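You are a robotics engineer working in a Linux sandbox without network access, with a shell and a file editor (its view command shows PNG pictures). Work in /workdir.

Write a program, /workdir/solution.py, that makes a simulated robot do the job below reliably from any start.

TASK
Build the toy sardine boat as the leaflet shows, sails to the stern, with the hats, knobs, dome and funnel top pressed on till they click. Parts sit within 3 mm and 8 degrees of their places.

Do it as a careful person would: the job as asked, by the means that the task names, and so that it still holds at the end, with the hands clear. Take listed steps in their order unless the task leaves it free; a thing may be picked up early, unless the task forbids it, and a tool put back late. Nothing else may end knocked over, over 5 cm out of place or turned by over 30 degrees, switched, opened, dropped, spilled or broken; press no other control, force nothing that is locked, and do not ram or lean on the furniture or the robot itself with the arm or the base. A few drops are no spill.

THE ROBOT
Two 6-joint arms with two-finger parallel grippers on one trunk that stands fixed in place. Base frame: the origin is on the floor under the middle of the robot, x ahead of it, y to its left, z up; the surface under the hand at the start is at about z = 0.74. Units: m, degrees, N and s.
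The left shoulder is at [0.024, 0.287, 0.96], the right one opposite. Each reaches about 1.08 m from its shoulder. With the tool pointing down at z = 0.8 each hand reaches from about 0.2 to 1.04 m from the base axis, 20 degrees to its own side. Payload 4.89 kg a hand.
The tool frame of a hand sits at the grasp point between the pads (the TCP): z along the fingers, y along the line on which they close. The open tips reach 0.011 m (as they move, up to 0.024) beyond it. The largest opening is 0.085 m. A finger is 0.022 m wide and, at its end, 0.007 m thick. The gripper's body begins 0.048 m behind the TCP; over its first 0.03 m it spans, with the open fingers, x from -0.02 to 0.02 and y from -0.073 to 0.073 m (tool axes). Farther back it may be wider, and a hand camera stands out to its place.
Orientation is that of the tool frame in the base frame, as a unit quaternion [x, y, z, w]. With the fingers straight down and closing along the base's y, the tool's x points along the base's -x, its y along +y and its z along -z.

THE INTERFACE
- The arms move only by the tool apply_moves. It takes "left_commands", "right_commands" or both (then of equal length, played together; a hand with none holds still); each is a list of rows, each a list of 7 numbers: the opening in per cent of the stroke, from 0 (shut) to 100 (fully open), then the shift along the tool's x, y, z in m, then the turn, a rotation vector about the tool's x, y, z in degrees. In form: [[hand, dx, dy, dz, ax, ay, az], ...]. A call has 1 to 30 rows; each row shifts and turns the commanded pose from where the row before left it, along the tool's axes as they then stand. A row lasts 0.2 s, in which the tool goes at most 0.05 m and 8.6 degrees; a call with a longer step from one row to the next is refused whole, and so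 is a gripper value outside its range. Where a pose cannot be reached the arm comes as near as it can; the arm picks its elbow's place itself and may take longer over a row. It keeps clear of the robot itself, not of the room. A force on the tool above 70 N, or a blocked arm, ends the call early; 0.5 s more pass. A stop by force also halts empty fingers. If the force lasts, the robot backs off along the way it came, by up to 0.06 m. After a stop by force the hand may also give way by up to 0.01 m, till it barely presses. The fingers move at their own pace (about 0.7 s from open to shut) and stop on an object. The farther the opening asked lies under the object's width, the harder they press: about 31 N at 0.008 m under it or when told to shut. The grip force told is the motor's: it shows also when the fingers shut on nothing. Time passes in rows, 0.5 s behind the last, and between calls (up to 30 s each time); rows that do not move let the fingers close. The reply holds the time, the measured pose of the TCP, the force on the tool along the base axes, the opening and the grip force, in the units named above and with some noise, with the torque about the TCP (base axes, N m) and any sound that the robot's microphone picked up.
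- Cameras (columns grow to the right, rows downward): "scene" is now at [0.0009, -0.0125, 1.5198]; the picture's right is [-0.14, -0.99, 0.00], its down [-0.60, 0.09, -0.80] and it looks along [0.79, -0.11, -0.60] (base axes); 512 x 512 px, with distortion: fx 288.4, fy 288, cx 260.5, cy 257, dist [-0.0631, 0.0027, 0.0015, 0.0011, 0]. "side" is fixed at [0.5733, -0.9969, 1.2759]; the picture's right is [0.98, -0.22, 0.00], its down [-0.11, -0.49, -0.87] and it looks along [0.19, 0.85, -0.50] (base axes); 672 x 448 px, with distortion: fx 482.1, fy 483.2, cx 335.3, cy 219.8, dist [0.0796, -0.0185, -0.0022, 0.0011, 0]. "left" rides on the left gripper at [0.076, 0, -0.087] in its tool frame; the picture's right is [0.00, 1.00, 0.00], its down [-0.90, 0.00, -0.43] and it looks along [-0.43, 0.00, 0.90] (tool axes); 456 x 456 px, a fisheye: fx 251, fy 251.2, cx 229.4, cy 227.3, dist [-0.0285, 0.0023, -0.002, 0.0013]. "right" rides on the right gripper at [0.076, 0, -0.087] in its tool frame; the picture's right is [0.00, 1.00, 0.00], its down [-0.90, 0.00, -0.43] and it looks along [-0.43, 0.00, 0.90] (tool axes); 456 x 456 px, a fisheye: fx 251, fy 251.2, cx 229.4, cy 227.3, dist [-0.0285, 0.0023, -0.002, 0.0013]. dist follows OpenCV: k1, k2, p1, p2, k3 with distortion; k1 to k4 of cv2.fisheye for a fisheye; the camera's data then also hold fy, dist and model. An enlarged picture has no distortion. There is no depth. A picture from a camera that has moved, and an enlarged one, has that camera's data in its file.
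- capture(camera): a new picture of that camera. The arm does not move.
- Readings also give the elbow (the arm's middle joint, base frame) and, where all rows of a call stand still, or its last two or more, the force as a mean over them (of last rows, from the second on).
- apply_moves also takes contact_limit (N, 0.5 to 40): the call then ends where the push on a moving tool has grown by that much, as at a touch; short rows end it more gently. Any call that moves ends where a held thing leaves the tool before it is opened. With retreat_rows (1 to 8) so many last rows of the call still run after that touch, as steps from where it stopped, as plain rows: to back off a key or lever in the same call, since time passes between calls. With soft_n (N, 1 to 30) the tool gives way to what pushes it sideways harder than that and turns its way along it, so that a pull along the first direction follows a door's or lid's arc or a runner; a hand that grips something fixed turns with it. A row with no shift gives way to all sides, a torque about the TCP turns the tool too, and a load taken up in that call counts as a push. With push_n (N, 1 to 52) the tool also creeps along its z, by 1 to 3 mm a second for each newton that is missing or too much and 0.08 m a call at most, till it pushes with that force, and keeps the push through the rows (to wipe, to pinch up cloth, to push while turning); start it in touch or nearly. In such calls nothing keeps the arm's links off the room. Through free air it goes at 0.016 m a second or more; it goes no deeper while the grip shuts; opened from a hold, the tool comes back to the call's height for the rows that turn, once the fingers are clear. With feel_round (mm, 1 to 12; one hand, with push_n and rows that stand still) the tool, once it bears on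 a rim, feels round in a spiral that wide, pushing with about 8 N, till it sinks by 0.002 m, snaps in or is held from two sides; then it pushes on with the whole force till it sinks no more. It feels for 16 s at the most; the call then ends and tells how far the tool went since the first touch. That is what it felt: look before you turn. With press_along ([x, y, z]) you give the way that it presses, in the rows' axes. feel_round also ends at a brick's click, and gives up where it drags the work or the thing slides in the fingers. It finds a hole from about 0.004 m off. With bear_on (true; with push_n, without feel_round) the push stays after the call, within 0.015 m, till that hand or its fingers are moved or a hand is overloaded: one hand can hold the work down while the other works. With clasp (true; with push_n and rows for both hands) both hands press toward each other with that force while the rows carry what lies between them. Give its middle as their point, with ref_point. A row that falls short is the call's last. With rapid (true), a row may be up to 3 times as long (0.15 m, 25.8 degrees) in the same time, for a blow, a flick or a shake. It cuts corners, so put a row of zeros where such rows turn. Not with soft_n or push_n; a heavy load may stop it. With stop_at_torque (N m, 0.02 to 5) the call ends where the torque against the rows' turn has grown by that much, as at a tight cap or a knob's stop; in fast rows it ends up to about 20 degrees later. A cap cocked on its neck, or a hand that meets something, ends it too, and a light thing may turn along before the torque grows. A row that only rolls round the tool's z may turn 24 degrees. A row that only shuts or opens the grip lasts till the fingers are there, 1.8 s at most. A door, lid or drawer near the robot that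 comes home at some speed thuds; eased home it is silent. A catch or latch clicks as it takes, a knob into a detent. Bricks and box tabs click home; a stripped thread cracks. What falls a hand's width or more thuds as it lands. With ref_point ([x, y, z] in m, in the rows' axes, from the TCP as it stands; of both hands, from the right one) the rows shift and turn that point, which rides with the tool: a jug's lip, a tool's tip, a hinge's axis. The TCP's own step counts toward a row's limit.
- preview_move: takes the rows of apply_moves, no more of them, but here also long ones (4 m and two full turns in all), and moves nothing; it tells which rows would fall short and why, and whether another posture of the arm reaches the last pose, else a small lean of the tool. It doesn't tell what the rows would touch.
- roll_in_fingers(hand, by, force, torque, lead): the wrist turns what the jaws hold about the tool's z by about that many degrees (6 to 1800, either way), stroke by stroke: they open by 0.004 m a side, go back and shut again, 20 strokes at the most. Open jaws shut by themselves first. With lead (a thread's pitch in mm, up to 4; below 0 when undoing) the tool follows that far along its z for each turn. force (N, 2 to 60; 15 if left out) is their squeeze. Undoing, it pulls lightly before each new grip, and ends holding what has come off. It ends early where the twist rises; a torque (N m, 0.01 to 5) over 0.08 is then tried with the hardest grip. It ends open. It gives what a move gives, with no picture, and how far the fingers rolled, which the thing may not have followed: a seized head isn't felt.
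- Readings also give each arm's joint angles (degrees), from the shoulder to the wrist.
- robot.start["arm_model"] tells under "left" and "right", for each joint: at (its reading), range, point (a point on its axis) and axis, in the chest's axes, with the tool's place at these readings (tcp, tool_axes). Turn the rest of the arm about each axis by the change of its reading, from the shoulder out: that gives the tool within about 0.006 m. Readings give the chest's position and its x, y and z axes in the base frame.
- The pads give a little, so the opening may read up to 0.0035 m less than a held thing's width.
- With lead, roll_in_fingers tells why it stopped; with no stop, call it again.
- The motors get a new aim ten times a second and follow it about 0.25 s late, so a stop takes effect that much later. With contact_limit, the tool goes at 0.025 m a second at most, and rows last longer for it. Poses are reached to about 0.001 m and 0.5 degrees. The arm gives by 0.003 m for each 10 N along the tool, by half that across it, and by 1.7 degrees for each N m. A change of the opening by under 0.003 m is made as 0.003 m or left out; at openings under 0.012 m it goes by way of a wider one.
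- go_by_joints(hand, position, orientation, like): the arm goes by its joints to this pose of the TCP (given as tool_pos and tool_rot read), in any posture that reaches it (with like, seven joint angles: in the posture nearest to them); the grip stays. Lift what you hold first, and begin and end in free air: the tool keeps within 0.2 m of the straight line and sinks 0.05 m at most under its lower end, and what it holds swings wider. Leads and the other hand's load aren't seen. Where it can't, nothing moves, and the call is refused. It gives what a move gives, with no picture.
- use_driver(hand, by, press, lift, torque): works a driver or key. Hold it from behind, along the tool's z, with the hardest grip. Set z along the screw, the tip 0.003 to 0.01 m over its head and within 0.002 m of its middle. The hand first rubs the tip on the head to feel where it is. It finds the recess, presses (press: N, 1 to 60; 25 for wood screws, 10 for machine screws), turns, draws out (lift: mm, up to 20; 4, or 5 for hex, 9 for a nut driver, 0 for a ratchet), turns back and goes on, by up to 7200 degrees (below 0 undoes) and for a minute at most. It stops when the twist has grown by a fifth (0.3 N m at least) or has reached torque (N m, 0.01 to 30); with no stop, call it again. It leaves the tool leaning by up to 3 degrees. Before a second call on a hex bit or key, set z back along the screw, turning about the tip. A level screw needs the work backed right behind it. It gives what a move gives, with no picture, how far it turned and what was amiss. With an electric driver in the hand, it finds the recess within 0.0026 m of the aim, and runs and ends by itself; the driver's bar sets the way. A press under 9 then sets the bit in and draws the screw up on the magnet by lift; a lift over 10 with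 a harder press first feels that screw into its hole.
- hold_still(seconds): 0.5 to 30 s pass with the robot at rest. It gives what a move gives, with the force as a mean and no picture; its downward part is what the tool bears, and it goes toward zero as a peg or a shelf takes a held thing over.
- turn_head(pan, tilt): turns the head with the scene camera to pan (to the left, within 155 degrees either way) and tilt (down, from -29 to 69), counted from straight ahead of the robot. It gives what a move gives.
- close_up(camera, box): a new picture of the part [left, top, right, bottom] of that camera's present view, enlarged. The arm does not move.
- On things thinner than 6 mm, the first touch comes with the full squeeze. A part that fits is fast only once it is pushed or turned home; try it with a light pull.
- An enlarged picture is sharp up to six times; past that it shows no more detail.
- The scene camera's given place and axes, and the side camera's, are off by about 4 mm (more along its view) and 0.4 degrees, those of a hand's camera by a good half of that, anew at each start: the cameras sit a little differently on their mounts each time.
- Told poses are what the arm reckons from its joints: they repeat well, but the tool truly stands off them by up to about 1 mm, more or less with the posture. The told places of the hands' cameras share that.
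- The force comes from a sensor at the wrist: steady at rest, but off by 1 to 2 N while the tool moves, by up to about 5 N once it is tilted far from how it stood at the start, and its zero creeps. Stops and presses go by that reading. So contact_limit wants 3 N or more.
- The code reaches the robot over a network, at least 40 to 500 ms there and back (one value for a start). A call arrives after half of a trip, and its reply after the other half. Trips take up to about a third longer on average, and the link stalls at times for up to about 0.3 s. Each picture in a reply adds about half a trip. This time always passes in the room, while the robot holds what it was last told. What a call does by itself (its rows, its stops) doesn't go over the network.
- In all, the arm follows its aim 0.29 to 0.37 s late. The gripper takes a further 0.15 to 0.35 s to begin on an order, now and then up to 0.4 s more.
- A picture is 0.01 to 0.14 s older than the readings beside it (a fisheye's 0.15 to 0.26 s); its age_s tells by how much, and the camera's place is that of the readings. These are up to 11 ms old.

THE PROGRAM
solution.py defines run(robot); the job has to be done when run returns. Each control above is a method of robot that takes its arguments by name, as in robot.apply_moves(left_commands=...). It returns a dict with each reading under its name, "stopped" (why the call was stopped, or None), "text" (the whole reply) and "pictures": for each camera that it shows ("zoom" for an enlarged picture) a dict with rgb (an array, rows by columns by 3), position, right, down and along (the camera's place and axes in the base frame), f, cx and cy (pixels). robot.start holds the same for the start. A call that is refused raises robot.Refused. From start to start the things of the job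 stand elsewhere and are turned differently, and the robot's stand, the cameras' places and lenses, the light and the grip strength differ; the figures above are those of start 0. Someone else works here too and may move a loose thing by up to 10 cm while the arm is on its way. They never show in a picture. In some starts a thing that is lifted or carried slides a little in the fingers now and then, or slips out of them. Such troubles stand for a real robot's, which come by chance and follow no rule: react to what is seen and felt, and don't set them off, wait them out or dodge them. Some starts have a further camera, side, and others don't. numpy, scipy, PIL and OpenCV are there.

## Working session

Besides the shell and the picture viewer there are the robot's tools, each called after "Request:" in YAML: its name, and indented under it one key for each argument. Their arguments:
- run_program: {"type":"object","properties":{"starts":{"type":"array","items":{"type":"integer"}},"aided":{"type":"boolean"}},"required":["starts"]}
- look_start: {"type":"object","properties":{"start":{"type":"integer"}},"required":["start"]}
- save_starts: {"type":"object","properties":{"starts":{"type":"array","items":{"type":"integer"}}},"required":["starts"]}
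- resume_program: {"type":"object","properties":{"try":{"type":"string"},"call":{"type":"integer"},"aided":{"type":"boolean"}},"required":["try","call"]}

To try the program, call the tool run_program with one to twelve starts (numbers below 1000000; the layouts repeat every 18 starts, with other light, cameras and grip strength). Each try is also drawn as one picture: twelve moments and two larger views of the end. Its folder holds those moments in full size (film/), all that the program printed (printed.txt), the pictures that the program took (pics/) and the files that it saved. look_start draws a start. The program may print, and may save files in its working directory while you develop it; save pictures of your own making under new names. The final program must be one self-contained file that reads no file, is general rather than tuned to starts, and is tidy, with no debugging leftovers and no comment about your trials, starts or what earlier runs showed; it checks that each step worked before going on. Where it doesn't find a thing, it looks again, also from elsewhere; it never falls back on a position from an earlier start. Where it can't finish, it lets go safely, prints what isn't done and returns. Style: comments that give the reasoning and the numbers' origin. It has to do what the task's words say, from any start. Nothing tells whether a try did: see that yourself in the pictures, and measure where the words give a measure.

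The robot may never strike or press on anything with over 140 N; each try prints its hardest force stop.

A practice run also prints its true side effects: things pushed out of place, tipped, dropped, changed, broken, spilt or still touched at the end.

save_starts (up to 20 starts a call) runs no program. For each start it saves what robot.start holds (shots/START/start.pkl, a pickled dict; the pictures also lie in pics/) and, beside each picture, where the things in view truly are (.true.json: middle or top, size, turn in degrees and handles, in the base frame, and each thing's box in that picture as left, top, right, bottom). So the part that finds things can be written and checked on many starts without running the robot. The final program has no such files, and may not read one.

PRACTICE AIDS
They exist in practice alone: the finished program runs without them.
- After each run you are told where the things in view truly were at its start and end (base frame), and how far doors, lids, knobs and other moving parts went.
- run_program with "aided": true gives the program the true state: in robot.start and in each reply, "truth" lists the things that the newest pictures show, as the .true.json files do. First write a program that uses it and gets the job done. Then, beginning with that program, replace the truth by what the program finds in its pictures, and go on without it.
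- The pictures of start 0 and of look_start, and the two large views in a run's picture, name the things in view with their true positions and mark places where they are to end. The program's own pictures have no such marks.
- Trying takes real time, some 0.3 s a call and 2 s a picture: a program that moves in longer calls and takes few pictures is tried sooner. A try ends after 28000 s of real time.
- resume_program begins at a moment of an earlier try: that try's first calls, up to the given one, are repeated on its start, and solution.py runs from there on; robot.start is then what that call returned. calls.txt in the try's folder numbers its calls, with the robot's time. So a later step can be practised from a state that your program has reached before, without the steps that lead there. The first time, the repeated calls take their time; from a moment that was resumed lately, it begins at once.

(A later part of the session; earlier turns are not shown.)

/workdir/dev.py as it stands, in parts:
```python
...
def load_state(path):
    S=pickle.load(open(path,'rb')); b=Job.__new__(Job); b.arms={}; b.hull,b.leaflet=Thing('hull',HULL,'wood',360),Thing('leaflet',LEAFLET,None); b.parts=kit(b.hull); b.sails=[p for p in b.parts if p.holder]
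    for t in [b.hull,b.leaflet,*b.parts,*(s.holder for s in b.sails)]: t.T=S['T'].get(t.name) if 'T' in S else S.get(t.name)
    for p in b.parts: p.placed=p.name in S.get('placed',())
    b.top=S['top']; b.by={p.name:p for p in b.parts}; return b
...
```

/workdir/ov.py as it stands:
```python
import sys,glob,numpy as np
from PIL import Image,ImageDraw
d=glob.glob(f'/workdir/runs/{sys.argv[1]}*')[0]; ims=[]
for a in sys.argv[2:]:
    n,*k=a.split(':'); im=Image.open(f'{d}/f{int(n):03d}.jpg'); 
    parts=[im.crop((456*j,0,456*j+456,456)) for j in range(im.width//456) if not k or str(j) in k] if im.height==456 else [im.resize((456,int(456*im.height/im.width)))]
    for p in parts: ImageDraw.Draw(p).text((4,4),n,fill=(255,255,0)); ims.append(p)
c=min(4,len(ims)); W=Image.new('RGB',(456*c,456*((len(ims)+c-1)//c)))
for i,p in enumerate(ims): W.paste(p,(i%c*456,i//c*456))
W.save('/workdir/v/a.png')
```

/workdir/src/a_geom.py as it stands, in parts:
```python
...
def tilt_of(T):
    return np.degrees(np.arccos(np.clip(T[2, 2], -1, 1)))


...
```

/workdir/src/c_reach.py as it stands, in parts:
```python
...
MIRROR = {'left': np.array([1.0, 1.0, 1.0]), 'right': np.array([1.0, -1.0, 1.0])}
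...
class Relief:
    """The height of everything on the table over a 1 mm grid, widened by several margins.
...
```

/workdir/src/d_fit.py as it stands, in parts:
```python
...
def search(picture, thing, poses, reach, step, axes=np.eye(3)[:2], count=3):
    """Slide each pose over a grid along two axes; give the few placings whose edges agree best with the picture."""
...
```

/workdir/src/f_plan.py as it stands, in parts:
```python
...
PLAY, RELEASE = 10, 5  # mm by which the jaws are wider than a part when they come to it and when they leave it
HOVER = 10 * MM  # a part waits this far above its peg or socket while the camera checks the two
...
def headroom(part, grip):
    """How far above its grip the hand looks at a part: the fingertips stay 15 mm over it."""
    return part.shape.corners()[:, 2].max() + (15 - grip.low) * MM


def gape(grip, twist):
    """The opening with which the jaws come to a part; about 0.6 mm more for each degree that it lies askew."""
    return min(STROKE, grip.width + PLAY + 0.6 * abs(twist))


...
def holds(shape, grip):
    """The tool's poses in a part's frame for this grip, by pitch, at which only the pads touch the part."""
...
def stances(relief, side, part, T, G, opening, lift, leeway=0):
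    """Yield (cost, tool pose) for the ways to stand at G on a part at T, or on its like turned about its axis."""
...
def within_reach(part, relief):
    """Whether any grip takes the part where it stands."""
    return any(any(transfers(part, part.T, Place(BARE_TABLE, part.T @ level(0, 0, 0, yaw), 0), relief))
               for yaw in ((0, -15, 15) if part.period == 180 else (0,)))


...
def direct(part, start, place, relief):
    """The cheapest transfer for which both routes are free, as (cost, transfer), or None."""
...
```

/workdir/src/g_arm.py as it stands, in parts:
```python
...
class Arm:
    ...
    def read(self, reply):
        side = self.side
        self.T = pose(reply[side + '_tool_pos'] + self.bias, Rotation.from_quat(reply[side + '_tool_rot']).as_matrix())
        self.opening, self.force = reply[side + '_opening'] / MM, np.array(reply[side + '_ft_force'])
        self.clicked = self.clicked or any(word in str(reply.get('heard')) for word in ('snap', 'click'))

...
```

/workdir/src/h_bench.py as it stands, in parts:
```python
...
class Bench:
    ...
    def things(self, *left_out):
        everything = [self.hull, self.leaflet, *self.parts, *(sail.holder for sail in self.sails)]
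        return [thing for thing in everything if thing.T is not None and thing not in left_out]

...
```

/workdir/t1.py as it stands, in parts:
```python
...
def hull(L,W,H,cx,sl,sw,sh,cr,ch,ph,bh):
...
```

View /workdir/v/b.png

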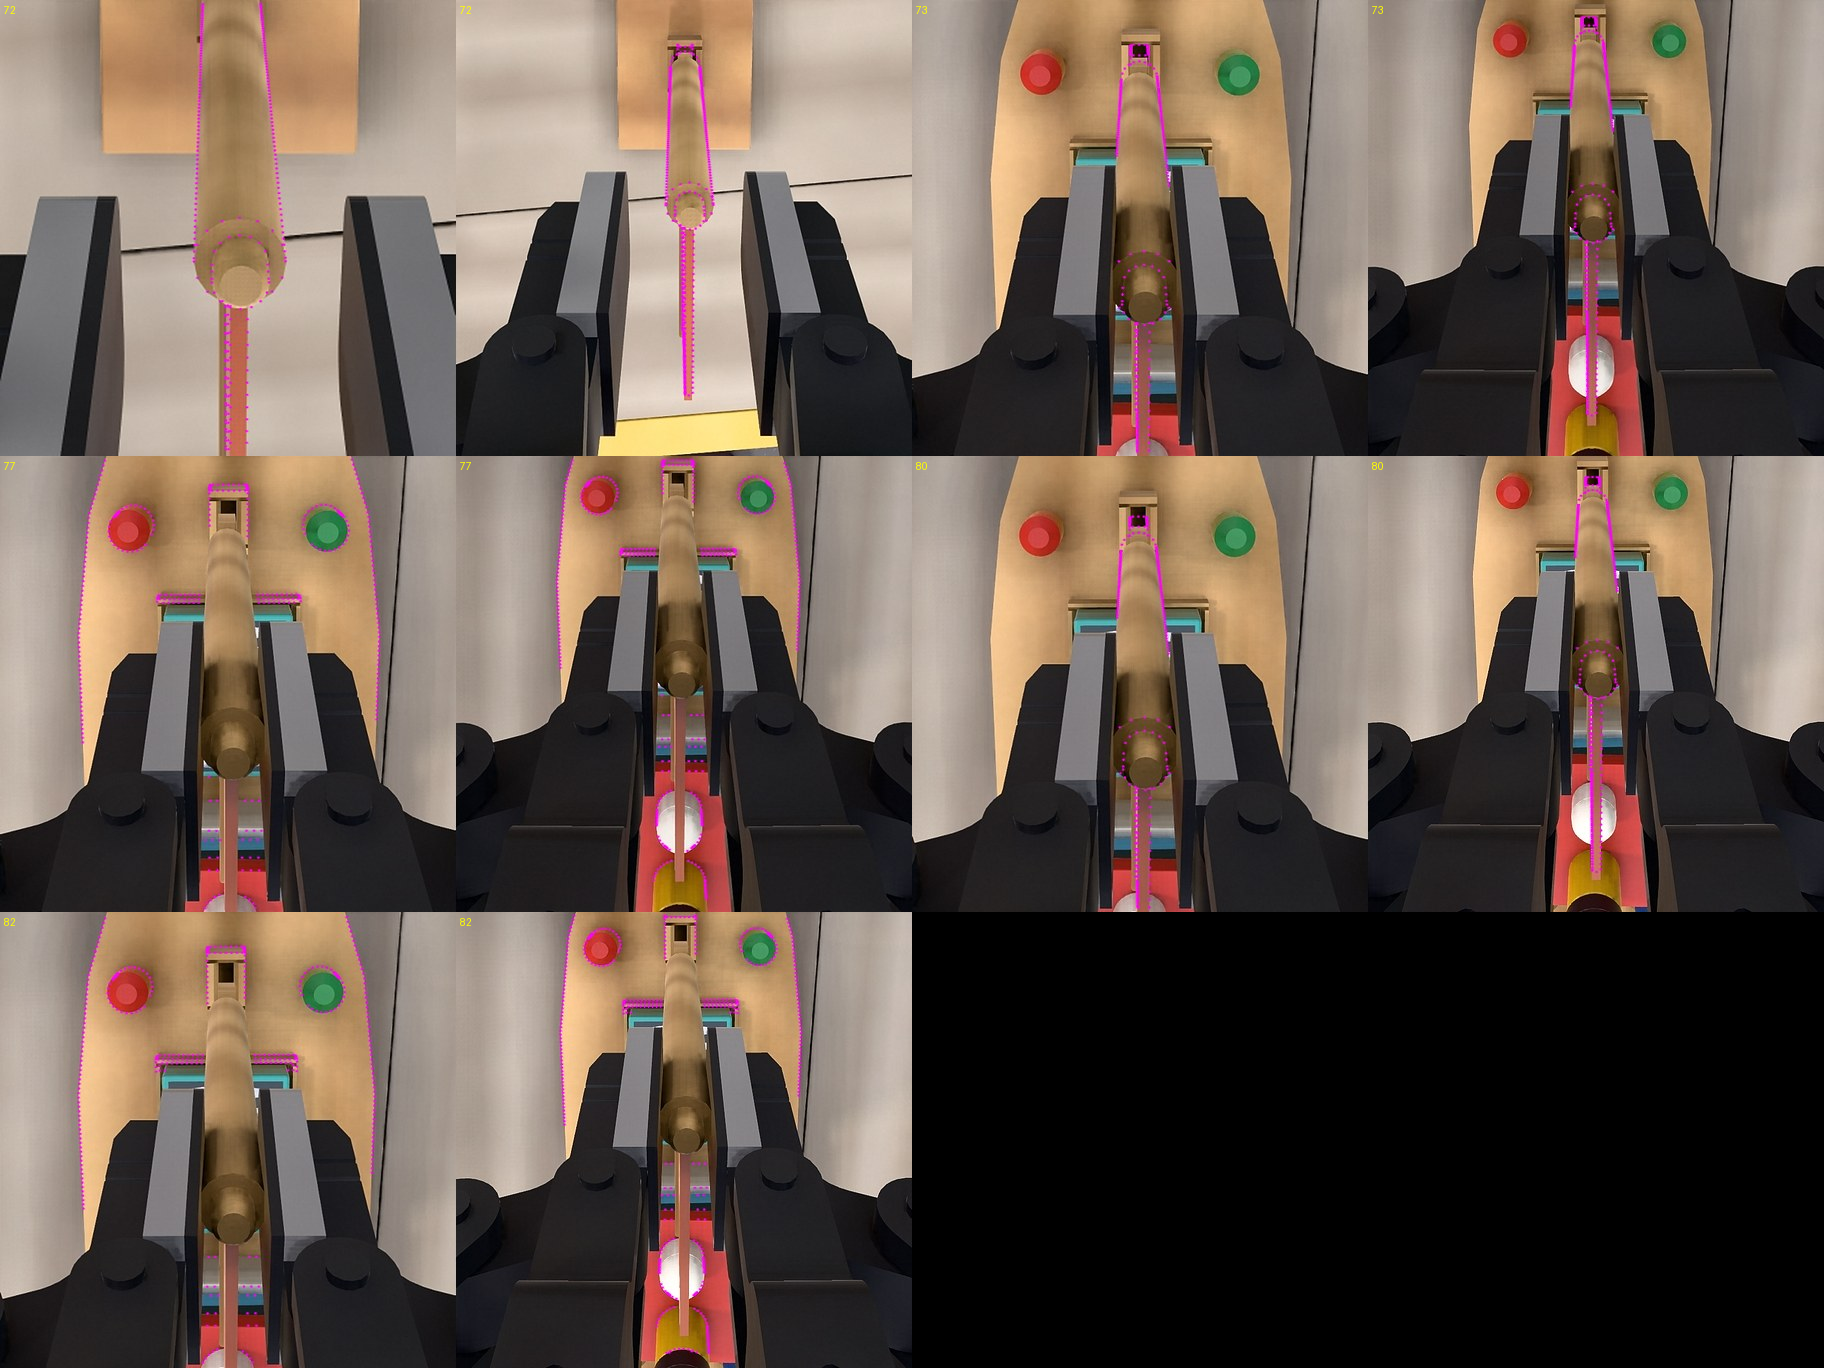

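View /workdir/v/a.png

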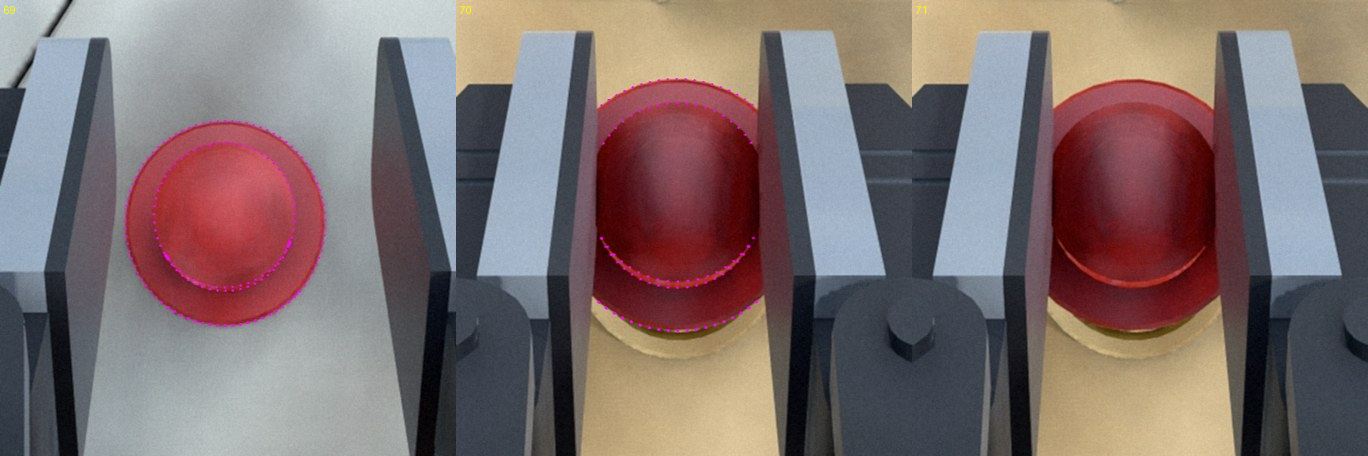

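```bash
cd /workdir && sed -n '1,40p' runs/019_start205/log.txt | cut -c1-260; echo ...; sed -n '/== funnel call/,/== radar/p' runs/019_start205/log.txt | cut -c1-200; sed -n '/== blue knob/,$p' runs/019_start205/log.txt | cut -c1-200
```

```text
calib left 0.98 [ 0.2  2.4  4.8  0.   0.1 -0.2]
calib right 1.0 [ 4.   1.6 -2.1  0.2  0.1  0.1]
   locate boat s=0.87 d= [ 2.2  1.8 -0.7  0.1  0.1 -0.1] f001
found f002
survey hull=947,144,93 leaflet=1086,94,11 cabin=746,525,15 wheelhouse=719,386,159 roof=858,530,28 funnel=794,39,3 radar dome=706,309,-0 funnel top=748,622,4 aft sardine block=905,-333,154 fore sardine block=840,-129,39 lifebuoy=719,143,-0 green lamp=717,238,3 
== cabin call 17 t=306
 pick cabin left (90, 72, 8, 0, 0) tw 0 pitch 35 at [745.8 525.2 740. ] call 17
   locate cabin s=0.98 d= [ 0.3 -1.3 -0.8  0.   0.   0.1] f003
     l n=7 [4]  z=767.3 short [-0.2  0.6  0.8] F [ 0.7 -0.1 -1.7] open 85.3
     l n=2   z=767.5 short [-0.3  0.7  0.7] F [ 1.1 -1.   0.6] open 71.9
 put on hull call 23
     STOP stopped in row 5 (left hand): the held thing left the tool; the commanded pose is now the measured one call 24 open 0.0 0.0853 [0.7509, 0.5314, 0.9171] [0.4201, -0.5998, 0.9998]
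SETBACK the cabin has slipped call 24
found f004
survey hull=946,144,93 leaflet=1087,96,11 cabin=751,526,4 wheelhouse=719,386,159 roof=858,530,28 funnel=794,40,-3 radar dome=706,309,-0 funnel top=748,622,4 aft sardine block=905,-333,154 fore sardine block=840,-129,39 lifebuoy=718,143,-0 green lamp=717,238,-0
== cabin call 32 t=435
 pick cabin left (90, 72, 8, 0, 0) tw 0 pitch 35 at [751.2 526.5 740. ] call 32
   locate cabin s=0.07 d= [-3.2 -3.4 -0.1 -0.  -0.   6. ] f005
SETBACK the cabin is not where it was call 34
found f006
survey hull=946,144,93 leaflet=1087,96,10 cabin=680,487,9 wheelhouse=719,386,159 roof=858,530,28 funnel=794,40,-3 radar dome=706,309,-0 funnel top=748,622,4 aft sardine block=905,-333,154 fore sardine block=840,-129,39 lifebuoy=718,143,0 green lamp=717,238,-0 
== cabin call 41 t=531
 pick cabin left (90, 72, 8, 0, 0) tw 0 pitch 35 at [680.5 486.6 740. ] call 41
   locate cabin s=0.94 d= [ 0.1 -1.2 -0.8 -0.   0.   0. ] f007
     l n=7 [4]  z=766.2 short [ 0.1  0.6 -0.2] F [ 1.2 -0.2 -1.9] open 82.8
     l n=2   z=766.2 short [ 0.4  0.1 -0.2] F [ 0.7  0.1 -2.2] open 71.9
 put on hull call 47
   refine cabin s=0.85 d= [ 0.8 -0.1 -0.1 -0.   0.2 -0. ] f008
   locate boat s=0.77 d= [ 0.9 -0.8 -0.6  0.  -0.1  0.1] f009
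     l n=36 [5]  z=808.5 short [0.9 0.6 0.5] F [ 1.2 -0.3  2.7] open 71.9
   locate cabin s=0.72 d= [ 0.9  0.4 -0.1  0.1 -0.3 -0.1] f010
== wheelhouse call 58 t=596
 pick wheelhouse left (90, 64, 6, 0, 0) tw 0 pitch 25 at [718.9 386.2 740. ] call 58
   locate wheelhouse s=0.97 d= [ 0.7 -0.2 -0.5  0.  -0.   0.1] f011
     l n=7 [4]  z=766.1 short [ 0.7  0.3 -0.5] F [ 0.  -0.1  1.7] open 75.3
     l n=2   z=766.4 short [ 0.4  0.3 -0.2] F [-0.3  0.1  1.6] open 63.9
 put on hull call 64
   refine wheelhouse s=0.90 d= [ 0.  -0.1 -0.1  0.1  0.4 -0.2] f012
   locate boat s=0.78 d= [ 0.1  0.1  0.2  0.   0.1 -0.1] f013
     l n=28 [5]  z=832.4 short [0.7 0.3 1. ] F [0.5 0.2 2.6] open 63.9
...
== funnel call 87 t=688
 pick funnel left (0, 24, 10, 0, 0) tw 0 pitch 15 at [793.9  39.5 740. ] call 87
   locate funnel s=0.70 d= [ 0.9 -0.8 -0.7  0.   0.  -0.5] f019
     l n=7 [4]  z=775.6 short [-0.1  0.2  0.2] F [0.1 0.5 0.5] open 34.4
     l n=2   z=775.6 short [-0.1  0.3  0.2] F [0.3 0.6 0.6] open 23.2
 put on hull call 93
   refine funnel s=0.85 d= [ 1.1 -0.8 -0.4  0.6  1.1  0. ] f020
   locate boat s=0.76 d= [-0.2  0.4  0.   0.  -0.4  0.1] f021
     l n=18 [5] stop z=894.7 short [ 0.4 -0.6 24.1] F [ 0.3 -0.2  1.7] open 22.3
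     l n=2   z=894.6 short [-0.2  0.3  1.4] F [ 1.2 -2.5  1.9] open 22.3
     l n=3   z=894.6 short [-0.7  0.9  3.8] F [ 0.5 -0.3  6.7] open 22.3
     l n=2   z=894.4 short [-0.9  1.1  4.2] F [ 0.7 -0.6  6.5] open 22.3
     l n=2   z=894.2 short [-0.9  1.2  4.7] F [-3.1  2.2  8.9] open 22.3
     l n=4   z=894.2 short [-0.1  0.3  0. ] F [ 1.8 -2.6  1.1] open 22.0
   refine funnel s=0.85 d= [ 2.4 -1.3 -0.4 -3.2 -6.2  0. ] f022
   locate boat s=0.76 d= [-0.1  0.7 -0.4  0.1 -0.  -0. ] f023
SETBACK the funnel, as it is held, cannot be brought to its place call 108
 put on table call 109
   refine funnel s=0.88 d= [ 0.   0.   0.1 -0.  -0.1  0. ] f024
     l n=5 [5]  z=777.5 short [-0.7  0.3  0.6] F [0.3 0.3 0.4] open 22.0
found f025
survey hull=946,144,93 leaflet=1086,95,10 cabin=949,85,-87 wheelhouse=949,85,-87 roof=949,85,-87 funnel=678,-18,2 radar dome=706,309,-0 funnel top=748,622,4 aft sardine block=905,-333,154 fore sardine
== funnel call 122 t=866
 pick funnel left (0, 24, 10, 0, 0) tw 0 pitch 15 at [678.5 -18.4 740. ] call 122
   locate funnel s=0.66 d= [ 0.5 -0.4 -1.   0.   0.  -0.6] f026
     l n=7 [4]  z=775.5 short [ 0.2 -0.1  0.4] F [ 0.4 -0.1  0.1] open 34.4
     l n=2   z=775.5 short [ 0.2 -0.1  0.4] F [ 0.2 -0.1  0. ] open 22.3
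 put on hull call 128
   refine funnel s=0.86 d= [ 1.  -0.7 -0.4  0.3  1.2  0.1] f027
   locate boat s=0.76 d= [ 0.9 -0.6 -0.9 -0.1 -0.4  0.1] f028
     l n=18 [5] stop z=900.2 short [ 0.5 -0.6 29.3] F [ 0.1 -0.1 -0.5] open 22.3
     l n=3   z=898.2 short [-0.5  0.5  0.3] F [ 1.  -0.4 -0.2] open 22.3
     l n=3   z=894.5 short [-0.8  0.6 -0.2] F [0.7 0.3 0.1] open 22.3
     l n=3   z=894.7 short [0.2 0.1 0.2] F [ 1.5 -2.4  1. ] open 22.3
     l n=10 [5] stop z=871.3 short [-0.4  0.6  0.5] F [ 0.1 -0.5  0.6] open 22.3
   locate funnel s=0.68 d= [-1.3  1.  -0.9  0.8  2.6 -4.2] f029
== radar dome call 140 t=944
== blue knob call 426 t=1688
 pick blue knob left (0, 15, 1.5, 0, 0) tw 0 pitch 35 at [942.4 388.6 740. ] call 426
   locate blue knob s=1.00 d= [ 1.6 -1.5 -0.8 -0.   0.   0. ] f090
     l n=6 [4]  z=767.4 short [-0.4 -0.5  0.4] F [ 0.9 -0.4 -0.9] open 26.0
     l n=2   z=767.4 short [-0.4 -0.4  0.4] F [ 0.7 -0.5 -0.8] open 14.3
 put on mizzen sail call 432
     ! ['heard=thud']
     STOP stopped in row 9 (left hand): the held thing left the tool; the commanded pose is now the measured one call 433 open 0.0 0.0149 [0.9395, 0.3809, 1.0275] [0.4206, -0.6005, 0.9999]
SETBACK the blue knob has slipped call 433
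found f091
survey hull=945,146,92 leaflet=1098,99,9 cabin=947,86,-88 wheelhouse=947,86,-88 roof=947,86,-88 funnel=948,67,-28 radar dome=947,105,-58 funnel top=948,67,-28 aft sardine block=945,157,-88 fore sardin
== blue knob call 441 t=1732
 pick blue knob left (0, 15, 1.5, 0, 0) tw 0 pitch 35 at [884.1 640.6 740. ] call 441
   locate blue knob s=0.50 d= [ 0.4 -0.7 -0.3  0.   0.  -0. ] f092
SETBACK the blue knob is not where it was call 443
found f093
survey hull=945,146,92 leaflet=1097,99,9 cabin=947,86,-88 wheelhouse=947,86,-88 roof=947,86,-88 funnel=948,67,-28 radar dome=947,105,-58 funnel top=948,67,-28 aft sardine block=945,157,-88 fore sardin
== blue knob call 450 t=1767
 pick blue knob left (0, 15, 1.5, 0, 0) tw 0 pitch 35 at [884.1 640.7 740. ] call 450
   locate blue knob s=0.50 d= [ 0.2 -0.8 -0.2  0.  -0.  -0.2] f094
SETBACK the blue knob is not where it was call 452
found f095
survey hull=945,146,92 leaflet=1097,100,9 cabin=947,86,-88 wheelhouse=947,86,-88 roof=947,86,-88 funnel=948,67,-28 radar dome=947,105,-58 funnel top=948,67,-28 aft sardine block=945,157,-88 fore sardi
== blue knob call 459 t=1801
 pick blue knob left (0, 15, 1.5, 0, 0) tw 0 pitch 35 at [884.1 640.7 740. ] call 459
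   locate blue knob s=0.50 d= [ 0.5 -0.8 -0.3 -0.  -0.   0.1] f096
SETBACK the blue knob is not where it was call 461
found f097
survey hull=945,146,92 leaflet=1097,100,9 cabin=947,86,-88 wheelhouse=947,86,-88 roof=947,86,-88 funnel=948,67,-28 radar dome=947,105,-58 funnel top=948,67,-28 aft sardine block=945,157,-88 fore sardi
== blue knob call 468 t=1836
 pick blue knob left (0, 15, 1.5, 0, 0) tw 0 pitch 35 at [884.1 640.7 740. ] call 468
   locate blue knob s=0.45 d= [ 0.5 -0.7 -0.3  0.   0.   0.1] f098
SETBACK the blue knob is not where it was call 470
found f099
survey hull=945,146,92 leaflet=1097,100,9 cabin=947,86,-88 wheelhouse=947,86,-88 roof=947,86,-88 funnel=948,67,-28 radar dome=947,105,-58 funnel top=948,67,-28 aft sardine block=945,157,-88 fore sardi
== blue knob call 477 t=1870
 pick blue knob left (0, 15, 1.5, 0, 0) tw 0 pitch 35 at [884.  640.6 740. ] call 477
   locate blue knob s=0.55 d= [ 0.1 -0.6 -0.2  0.   0.  -0.2] f100
     l n=6 [4]  z=767.5 short [ 0.6 -0.2 -0.1] F [ 0.1 -0.6  0.5] open 26.0
     l n=2   z=767.5 short [ 0.5 -0.3 -0.1] F [ 0.  -0.5  0.5] open 13.9
 put on mizzen sail call 483
   refine blue knob s=0.51 d= [ 0.5 -0.3  0.3 -0.  -0.1 -0. ] f101
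   refine blue knob s=0.88 d= [ -1.1   0.3   2.9 -11.5 -21.8  -0.2] f102
   refine blue knob s=0.89 d= [ -1.6   0.6   3.3 -12.6 -23.6  -0.1] f103
   refine blue knob s=0.92 d= [ -1.5   0.6   3.1 -11.7 -22.   -0.1] f104
   locate mizzen sail s=0.75 d= [ 0.4 -0.4 -0.8  1.7  0.5 -0.6] f105
SETBACK the blue knob, as it is held, cannot be brought to its place call 486
 put on table call 487
   refine blue knob s=0.95 d= [-0.   0.   0.2 -0.1 -0.4  0. ] f106
     l n=5 [5]  z=765.3 short [0.1 0.2 1.4] F [ 0.5 -0.3  2.5] open 13.6
end 494 1915
```

View /workdir/runs/019_start205/film.png

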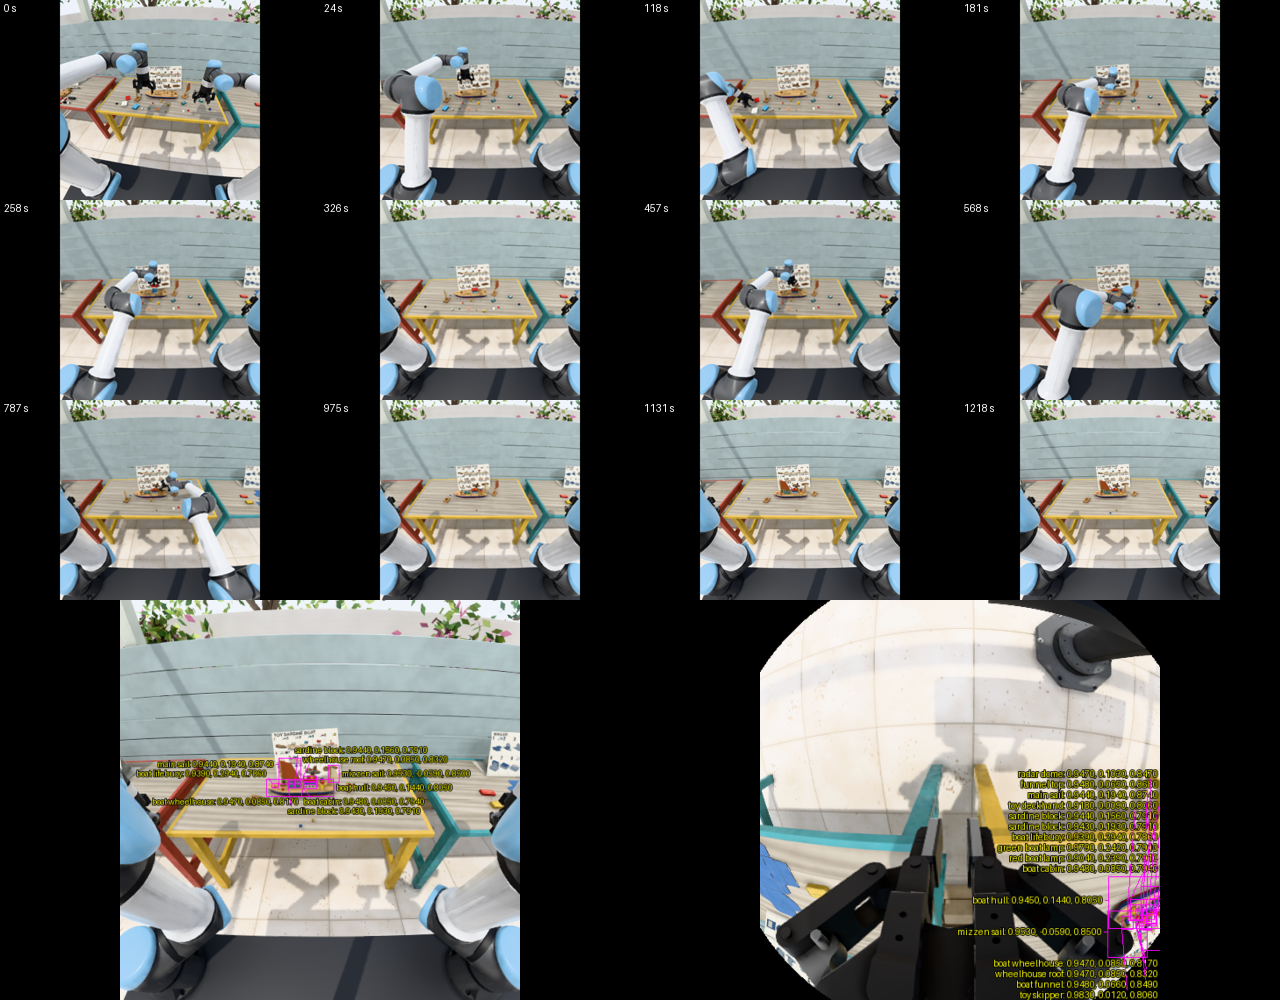

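```bash
cd /workdir && python3 ov.py 019_start205 90 92 104 106 19 20 21:0 22 26 27 28:0 29 
```

```text
(no output)
```

View /workdir/v/a.png

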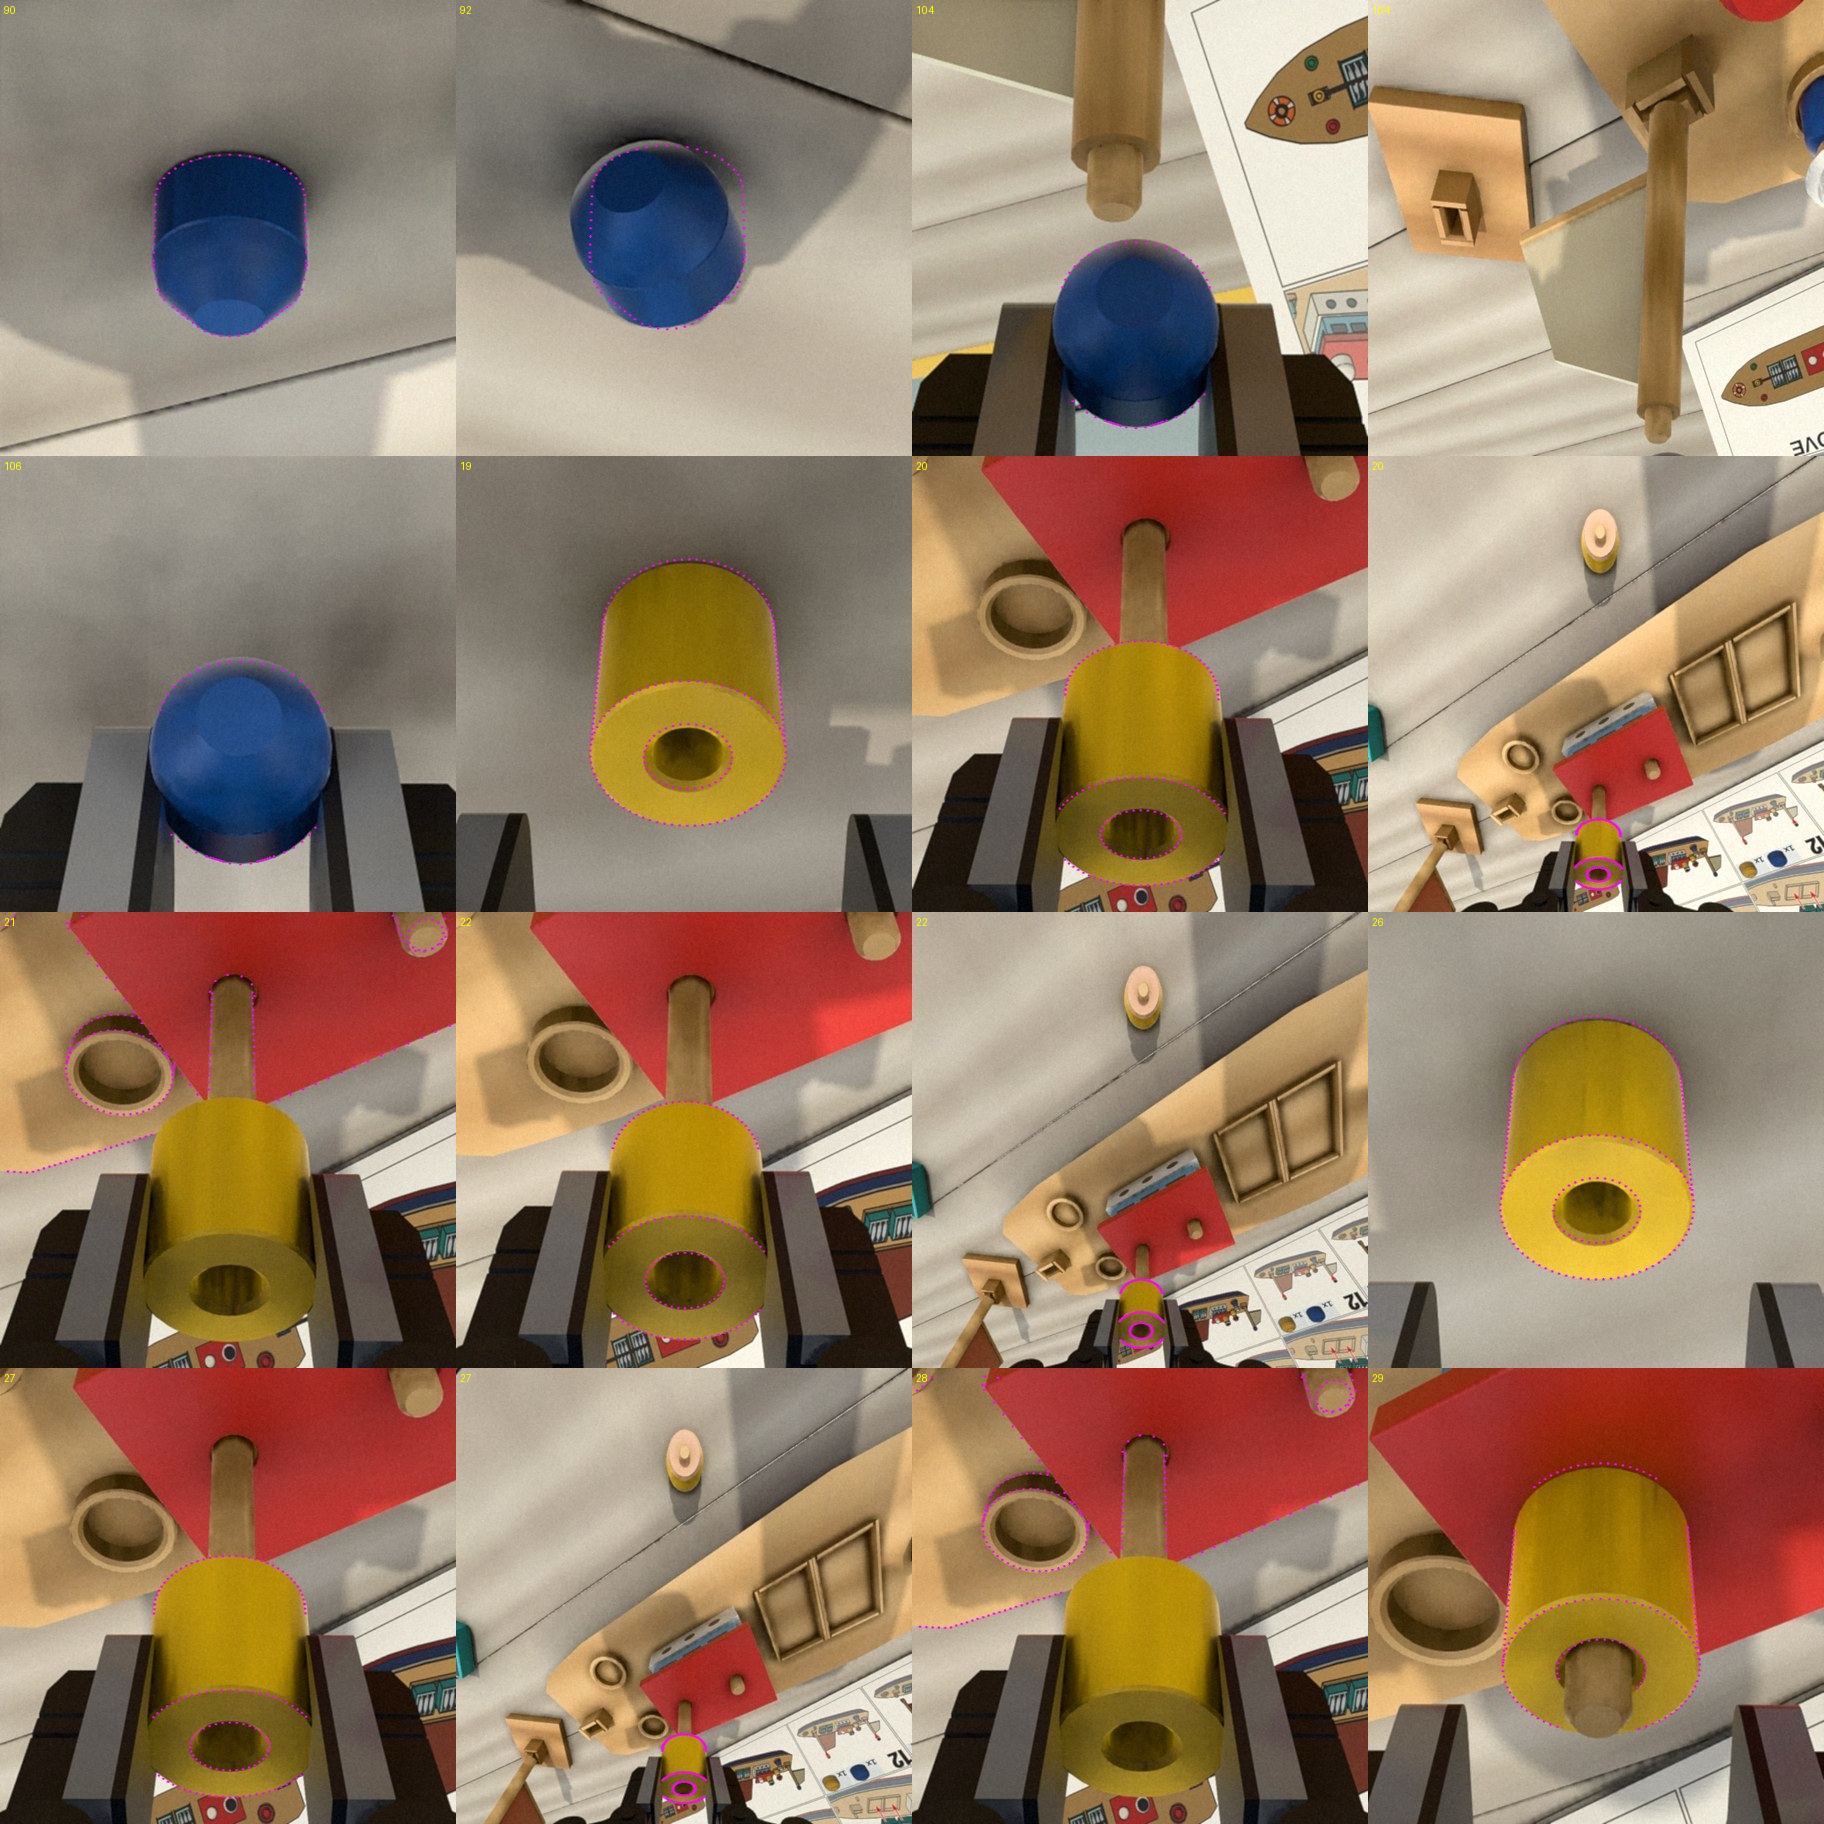

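```bash
cd /workdir && grep -B6 "SETBACK the jaws" runs/019_start201/log.txt runs/019_start211/log.txt -h | cut -c1-170; grep -A2 "SETBACK the jaws" runs/019_start201/log.txt runs/019_start211/log.txt -h | grep -o "roof=[^ ]*\|dome=[^ ]*"; grep -B3 -A3 "SETBACK the gold" runs/019_start208/log.txt | cut -c1-150;  grep "^survey" runs/019_start208/log.txt | grep -o "gold knob=[^ ]*"
cat > stat.py <<'E'
import sys,glob,re,collections
for d in sorted(glob.glob(f'/workdir/runs/{sys.argv[1]}*')):
    L=open(d+'/log.txt').read().split('\n'); out=[]; cur=None
    for l in L:
        if l.startswith('== '): cur=[l[3:l.index(' call')],0,0,'']; out.append(cur)
        elif cur and l.startswith(' pick'): cur[3]=re.search(r'pitch (-?\d+)',l)[1]
        elif cur and '[5]' in l:
            cur[1]+=1
        elif cur and l.startswith('   locate boat') : cur[2]+=1
    print(d[-3:],'; '.join(f'{n} p{p} lowers={a} looks={b}' for n,a,b,p in out if a>1))
E
mv stat.py stats1.py; python3 stats1.py 019
```

```text
   locate wheelhouse s=0.96 d= [-0.   0.4 -0.8 -0.2 -0.2 -0.1] f010
== roof call 46 t=490
 pick roof left (0, 56, 1.5, 0, 0) tw 0 pitch -0 at [872.9 447.6 740. ] call 46
   locate roof s=0.96 d= [ 0.7  0.1 -0.8  0.  -0.   0. ] f011
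     l n=5 [4]  z=760.6 short [-0.1  0.6 -0.1] F [ 0.6 -0.6  0.6] open 66.8
     l n=2   z=764.1 short [-0.5 -0.1  3.4] F [-0.3 -0.1  6.2] open 0.0
SETBACK the jaws did not close on the roof call 54
--
   locate funnel s=0.98 d= [-0.9  0.1 -0.6  0.1  0.1 -0.2] f023
== radar dome call 91 t=500
 pick radar dome left (0, 20, 3, 0, 0) tw 0 pitch -0 at [838.1 314.1 740. ] call 91
   locate radar dome s=0.97 d= [ 0.  -0.1  0.   0.   0.  -0.5] f024
     l n=8 [4]  z=767.7 short [-0.3 -0.3  0.3] F [0.8 0.1 1.1] open 29.9
     l n=2   z=767.7 short [-0.4 -0.3  0.3] F [ 1.  -0.1  1.4] open 0.0
SETBACK the jaws did not close on the radar dome call 98
roof=825,421,38
dome=741,35,1
== gold knob call 361 t=1344
 pick gold knob right (0, 15, 1.5, 0, 0) tw 0 pitch 15 at [ 767.  -385.6  740. ] call 361
   locate gold knob s=0.02 d= [ 0.4  3.6 -0.  -0.   0.  -0. ] f082
SETBACK the gold knob is not where it was call 364
found f083
survey hull=941,-3,-91 leaflet=1112,-4,-0 cabin=942,57,-91 wheelhouse=942,57,-91 roof=942,57,-91 funnel=942,76,-16 radar dome=941,38,59 funnel top=942
== gold knob call 371 t=1377
gold knob=767,-386,1
gold knob=767,-386,3
gold knob=736,-300,-5
200 deckhand p45 lowers=2 looks=1; main sail p-15 lowers=16 looks=8
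201 
202 wheelhouse p15 lowers=2 looks=1; funnel p15 lowers=2 looks=1; funnel top p15 lowers=2 looks=1; green lamp p0 lowers=2 looks=1; red lamp p0 lowers=2 looks=1
203 funnel p15 lowers=2 looks=1; deckhand p25 lowers=2 looks=1
204 skipper p15 lowers=2 looks=1; deckhand p0 lowers=2 looks=1
205 funnel p15 lowers=2 looks=2; funnel p15 lowers=2 looks=1; funnel top p15 lowers=2 looks=1; skipper p35 lowers=2 looks=1; deckhand p15 lowers=2 looks=1
206 deckhand p35 lowers=2 looks=1
207 deckhand p25 lowers=2 looks=1
208 red lamp p35 lowers=2 looks=1; deckhand p25 lowers=2 looks=1
209 funnel p15 lowers=3 looks=3
210 funnel p25 lowers=2 looks=2; funnel p25 lowers=2 looks=1; skipper p15 lowers=2 looks=1; deckhand p35 lowers=2 looks=1
211 deckhand p-0 lowers=2 looks=1; mizzen sail p-0 lowers=11 looks=8; main sail p24 lowers=4 looks=3
```

```bash
cd /workdir && cat > t4.py <<'E'
exec(open('dev.py').read())
for f in ['runs/019_start209/state177.pkl','runs/019_start203/state161.pkl','runs/019_start208/state171.pkl']:
    b=load_state(f); p=b.by['lifebuoy']; rel=Relief(b.things(p))
    print(f,'within',within_reach(p,rel),'at',p.T[:3,3], 'direct',direct(p,p.T,p.place,rel))
    for grip in p.grips:
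        for pitch,G in holds(p.shape,grip).items():
            for side in MIRROR:
                a=next(stances(rel,side,p,p.T,G,gape(grip,0),headroom(p,grip)),None); c=next(stances(rel,side,p,b.hull.T@p.place.seat,G,grip.width+RELEASE,p.place.depth+HOVER),None)
                if pitch in(0,25,45): print('  ',pitch,side,a and round(a[0],1),c and round(c[0],1))
    print([ (t.name, round(t.T[2,3]*1e3,1), round(tilt_of(t.T),2)) for t in [b.hull]], (b.hull.T@p.place.seat)[2,3])
E
python3 t4.py
```

```text
runs/019_start209/state177.pkl within True at [0.65 0.35 0.74] direct None
   0 left 0.0 None
   0 right None None
   25 left 0.0 None
   25 right 0.0 None
   45 left 0.3 None
   45 right 0.3 None
[('hull', np.float64(781.9), np.float64(0.23))] 0.7812952738319812
runs/019_start203/state161.pkl within True at [0.74 0.16 0.74] direct None
   0 left 0.0 None
   0 right 0.2 None
   25 left 0.0 None
   25 right 0.0 None
   45 left 0.3 None
   45 right 0.3 None
[('hull', np.float64(782.2), np.float64(0.2))] 0.7817052092999834
runs/019_start208/state171.pkl within True at [ 0.7  -0.27  0.74] direct None
   0 left None None
   0 right 0.0 None
   25 left 0.0 None
   25 right 0.0 None
   45 left 0.3 None
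   45 right 0.3 None
[('hull', np.float64(781.5), np.float64(0.54))] 0.7812371431312892
```

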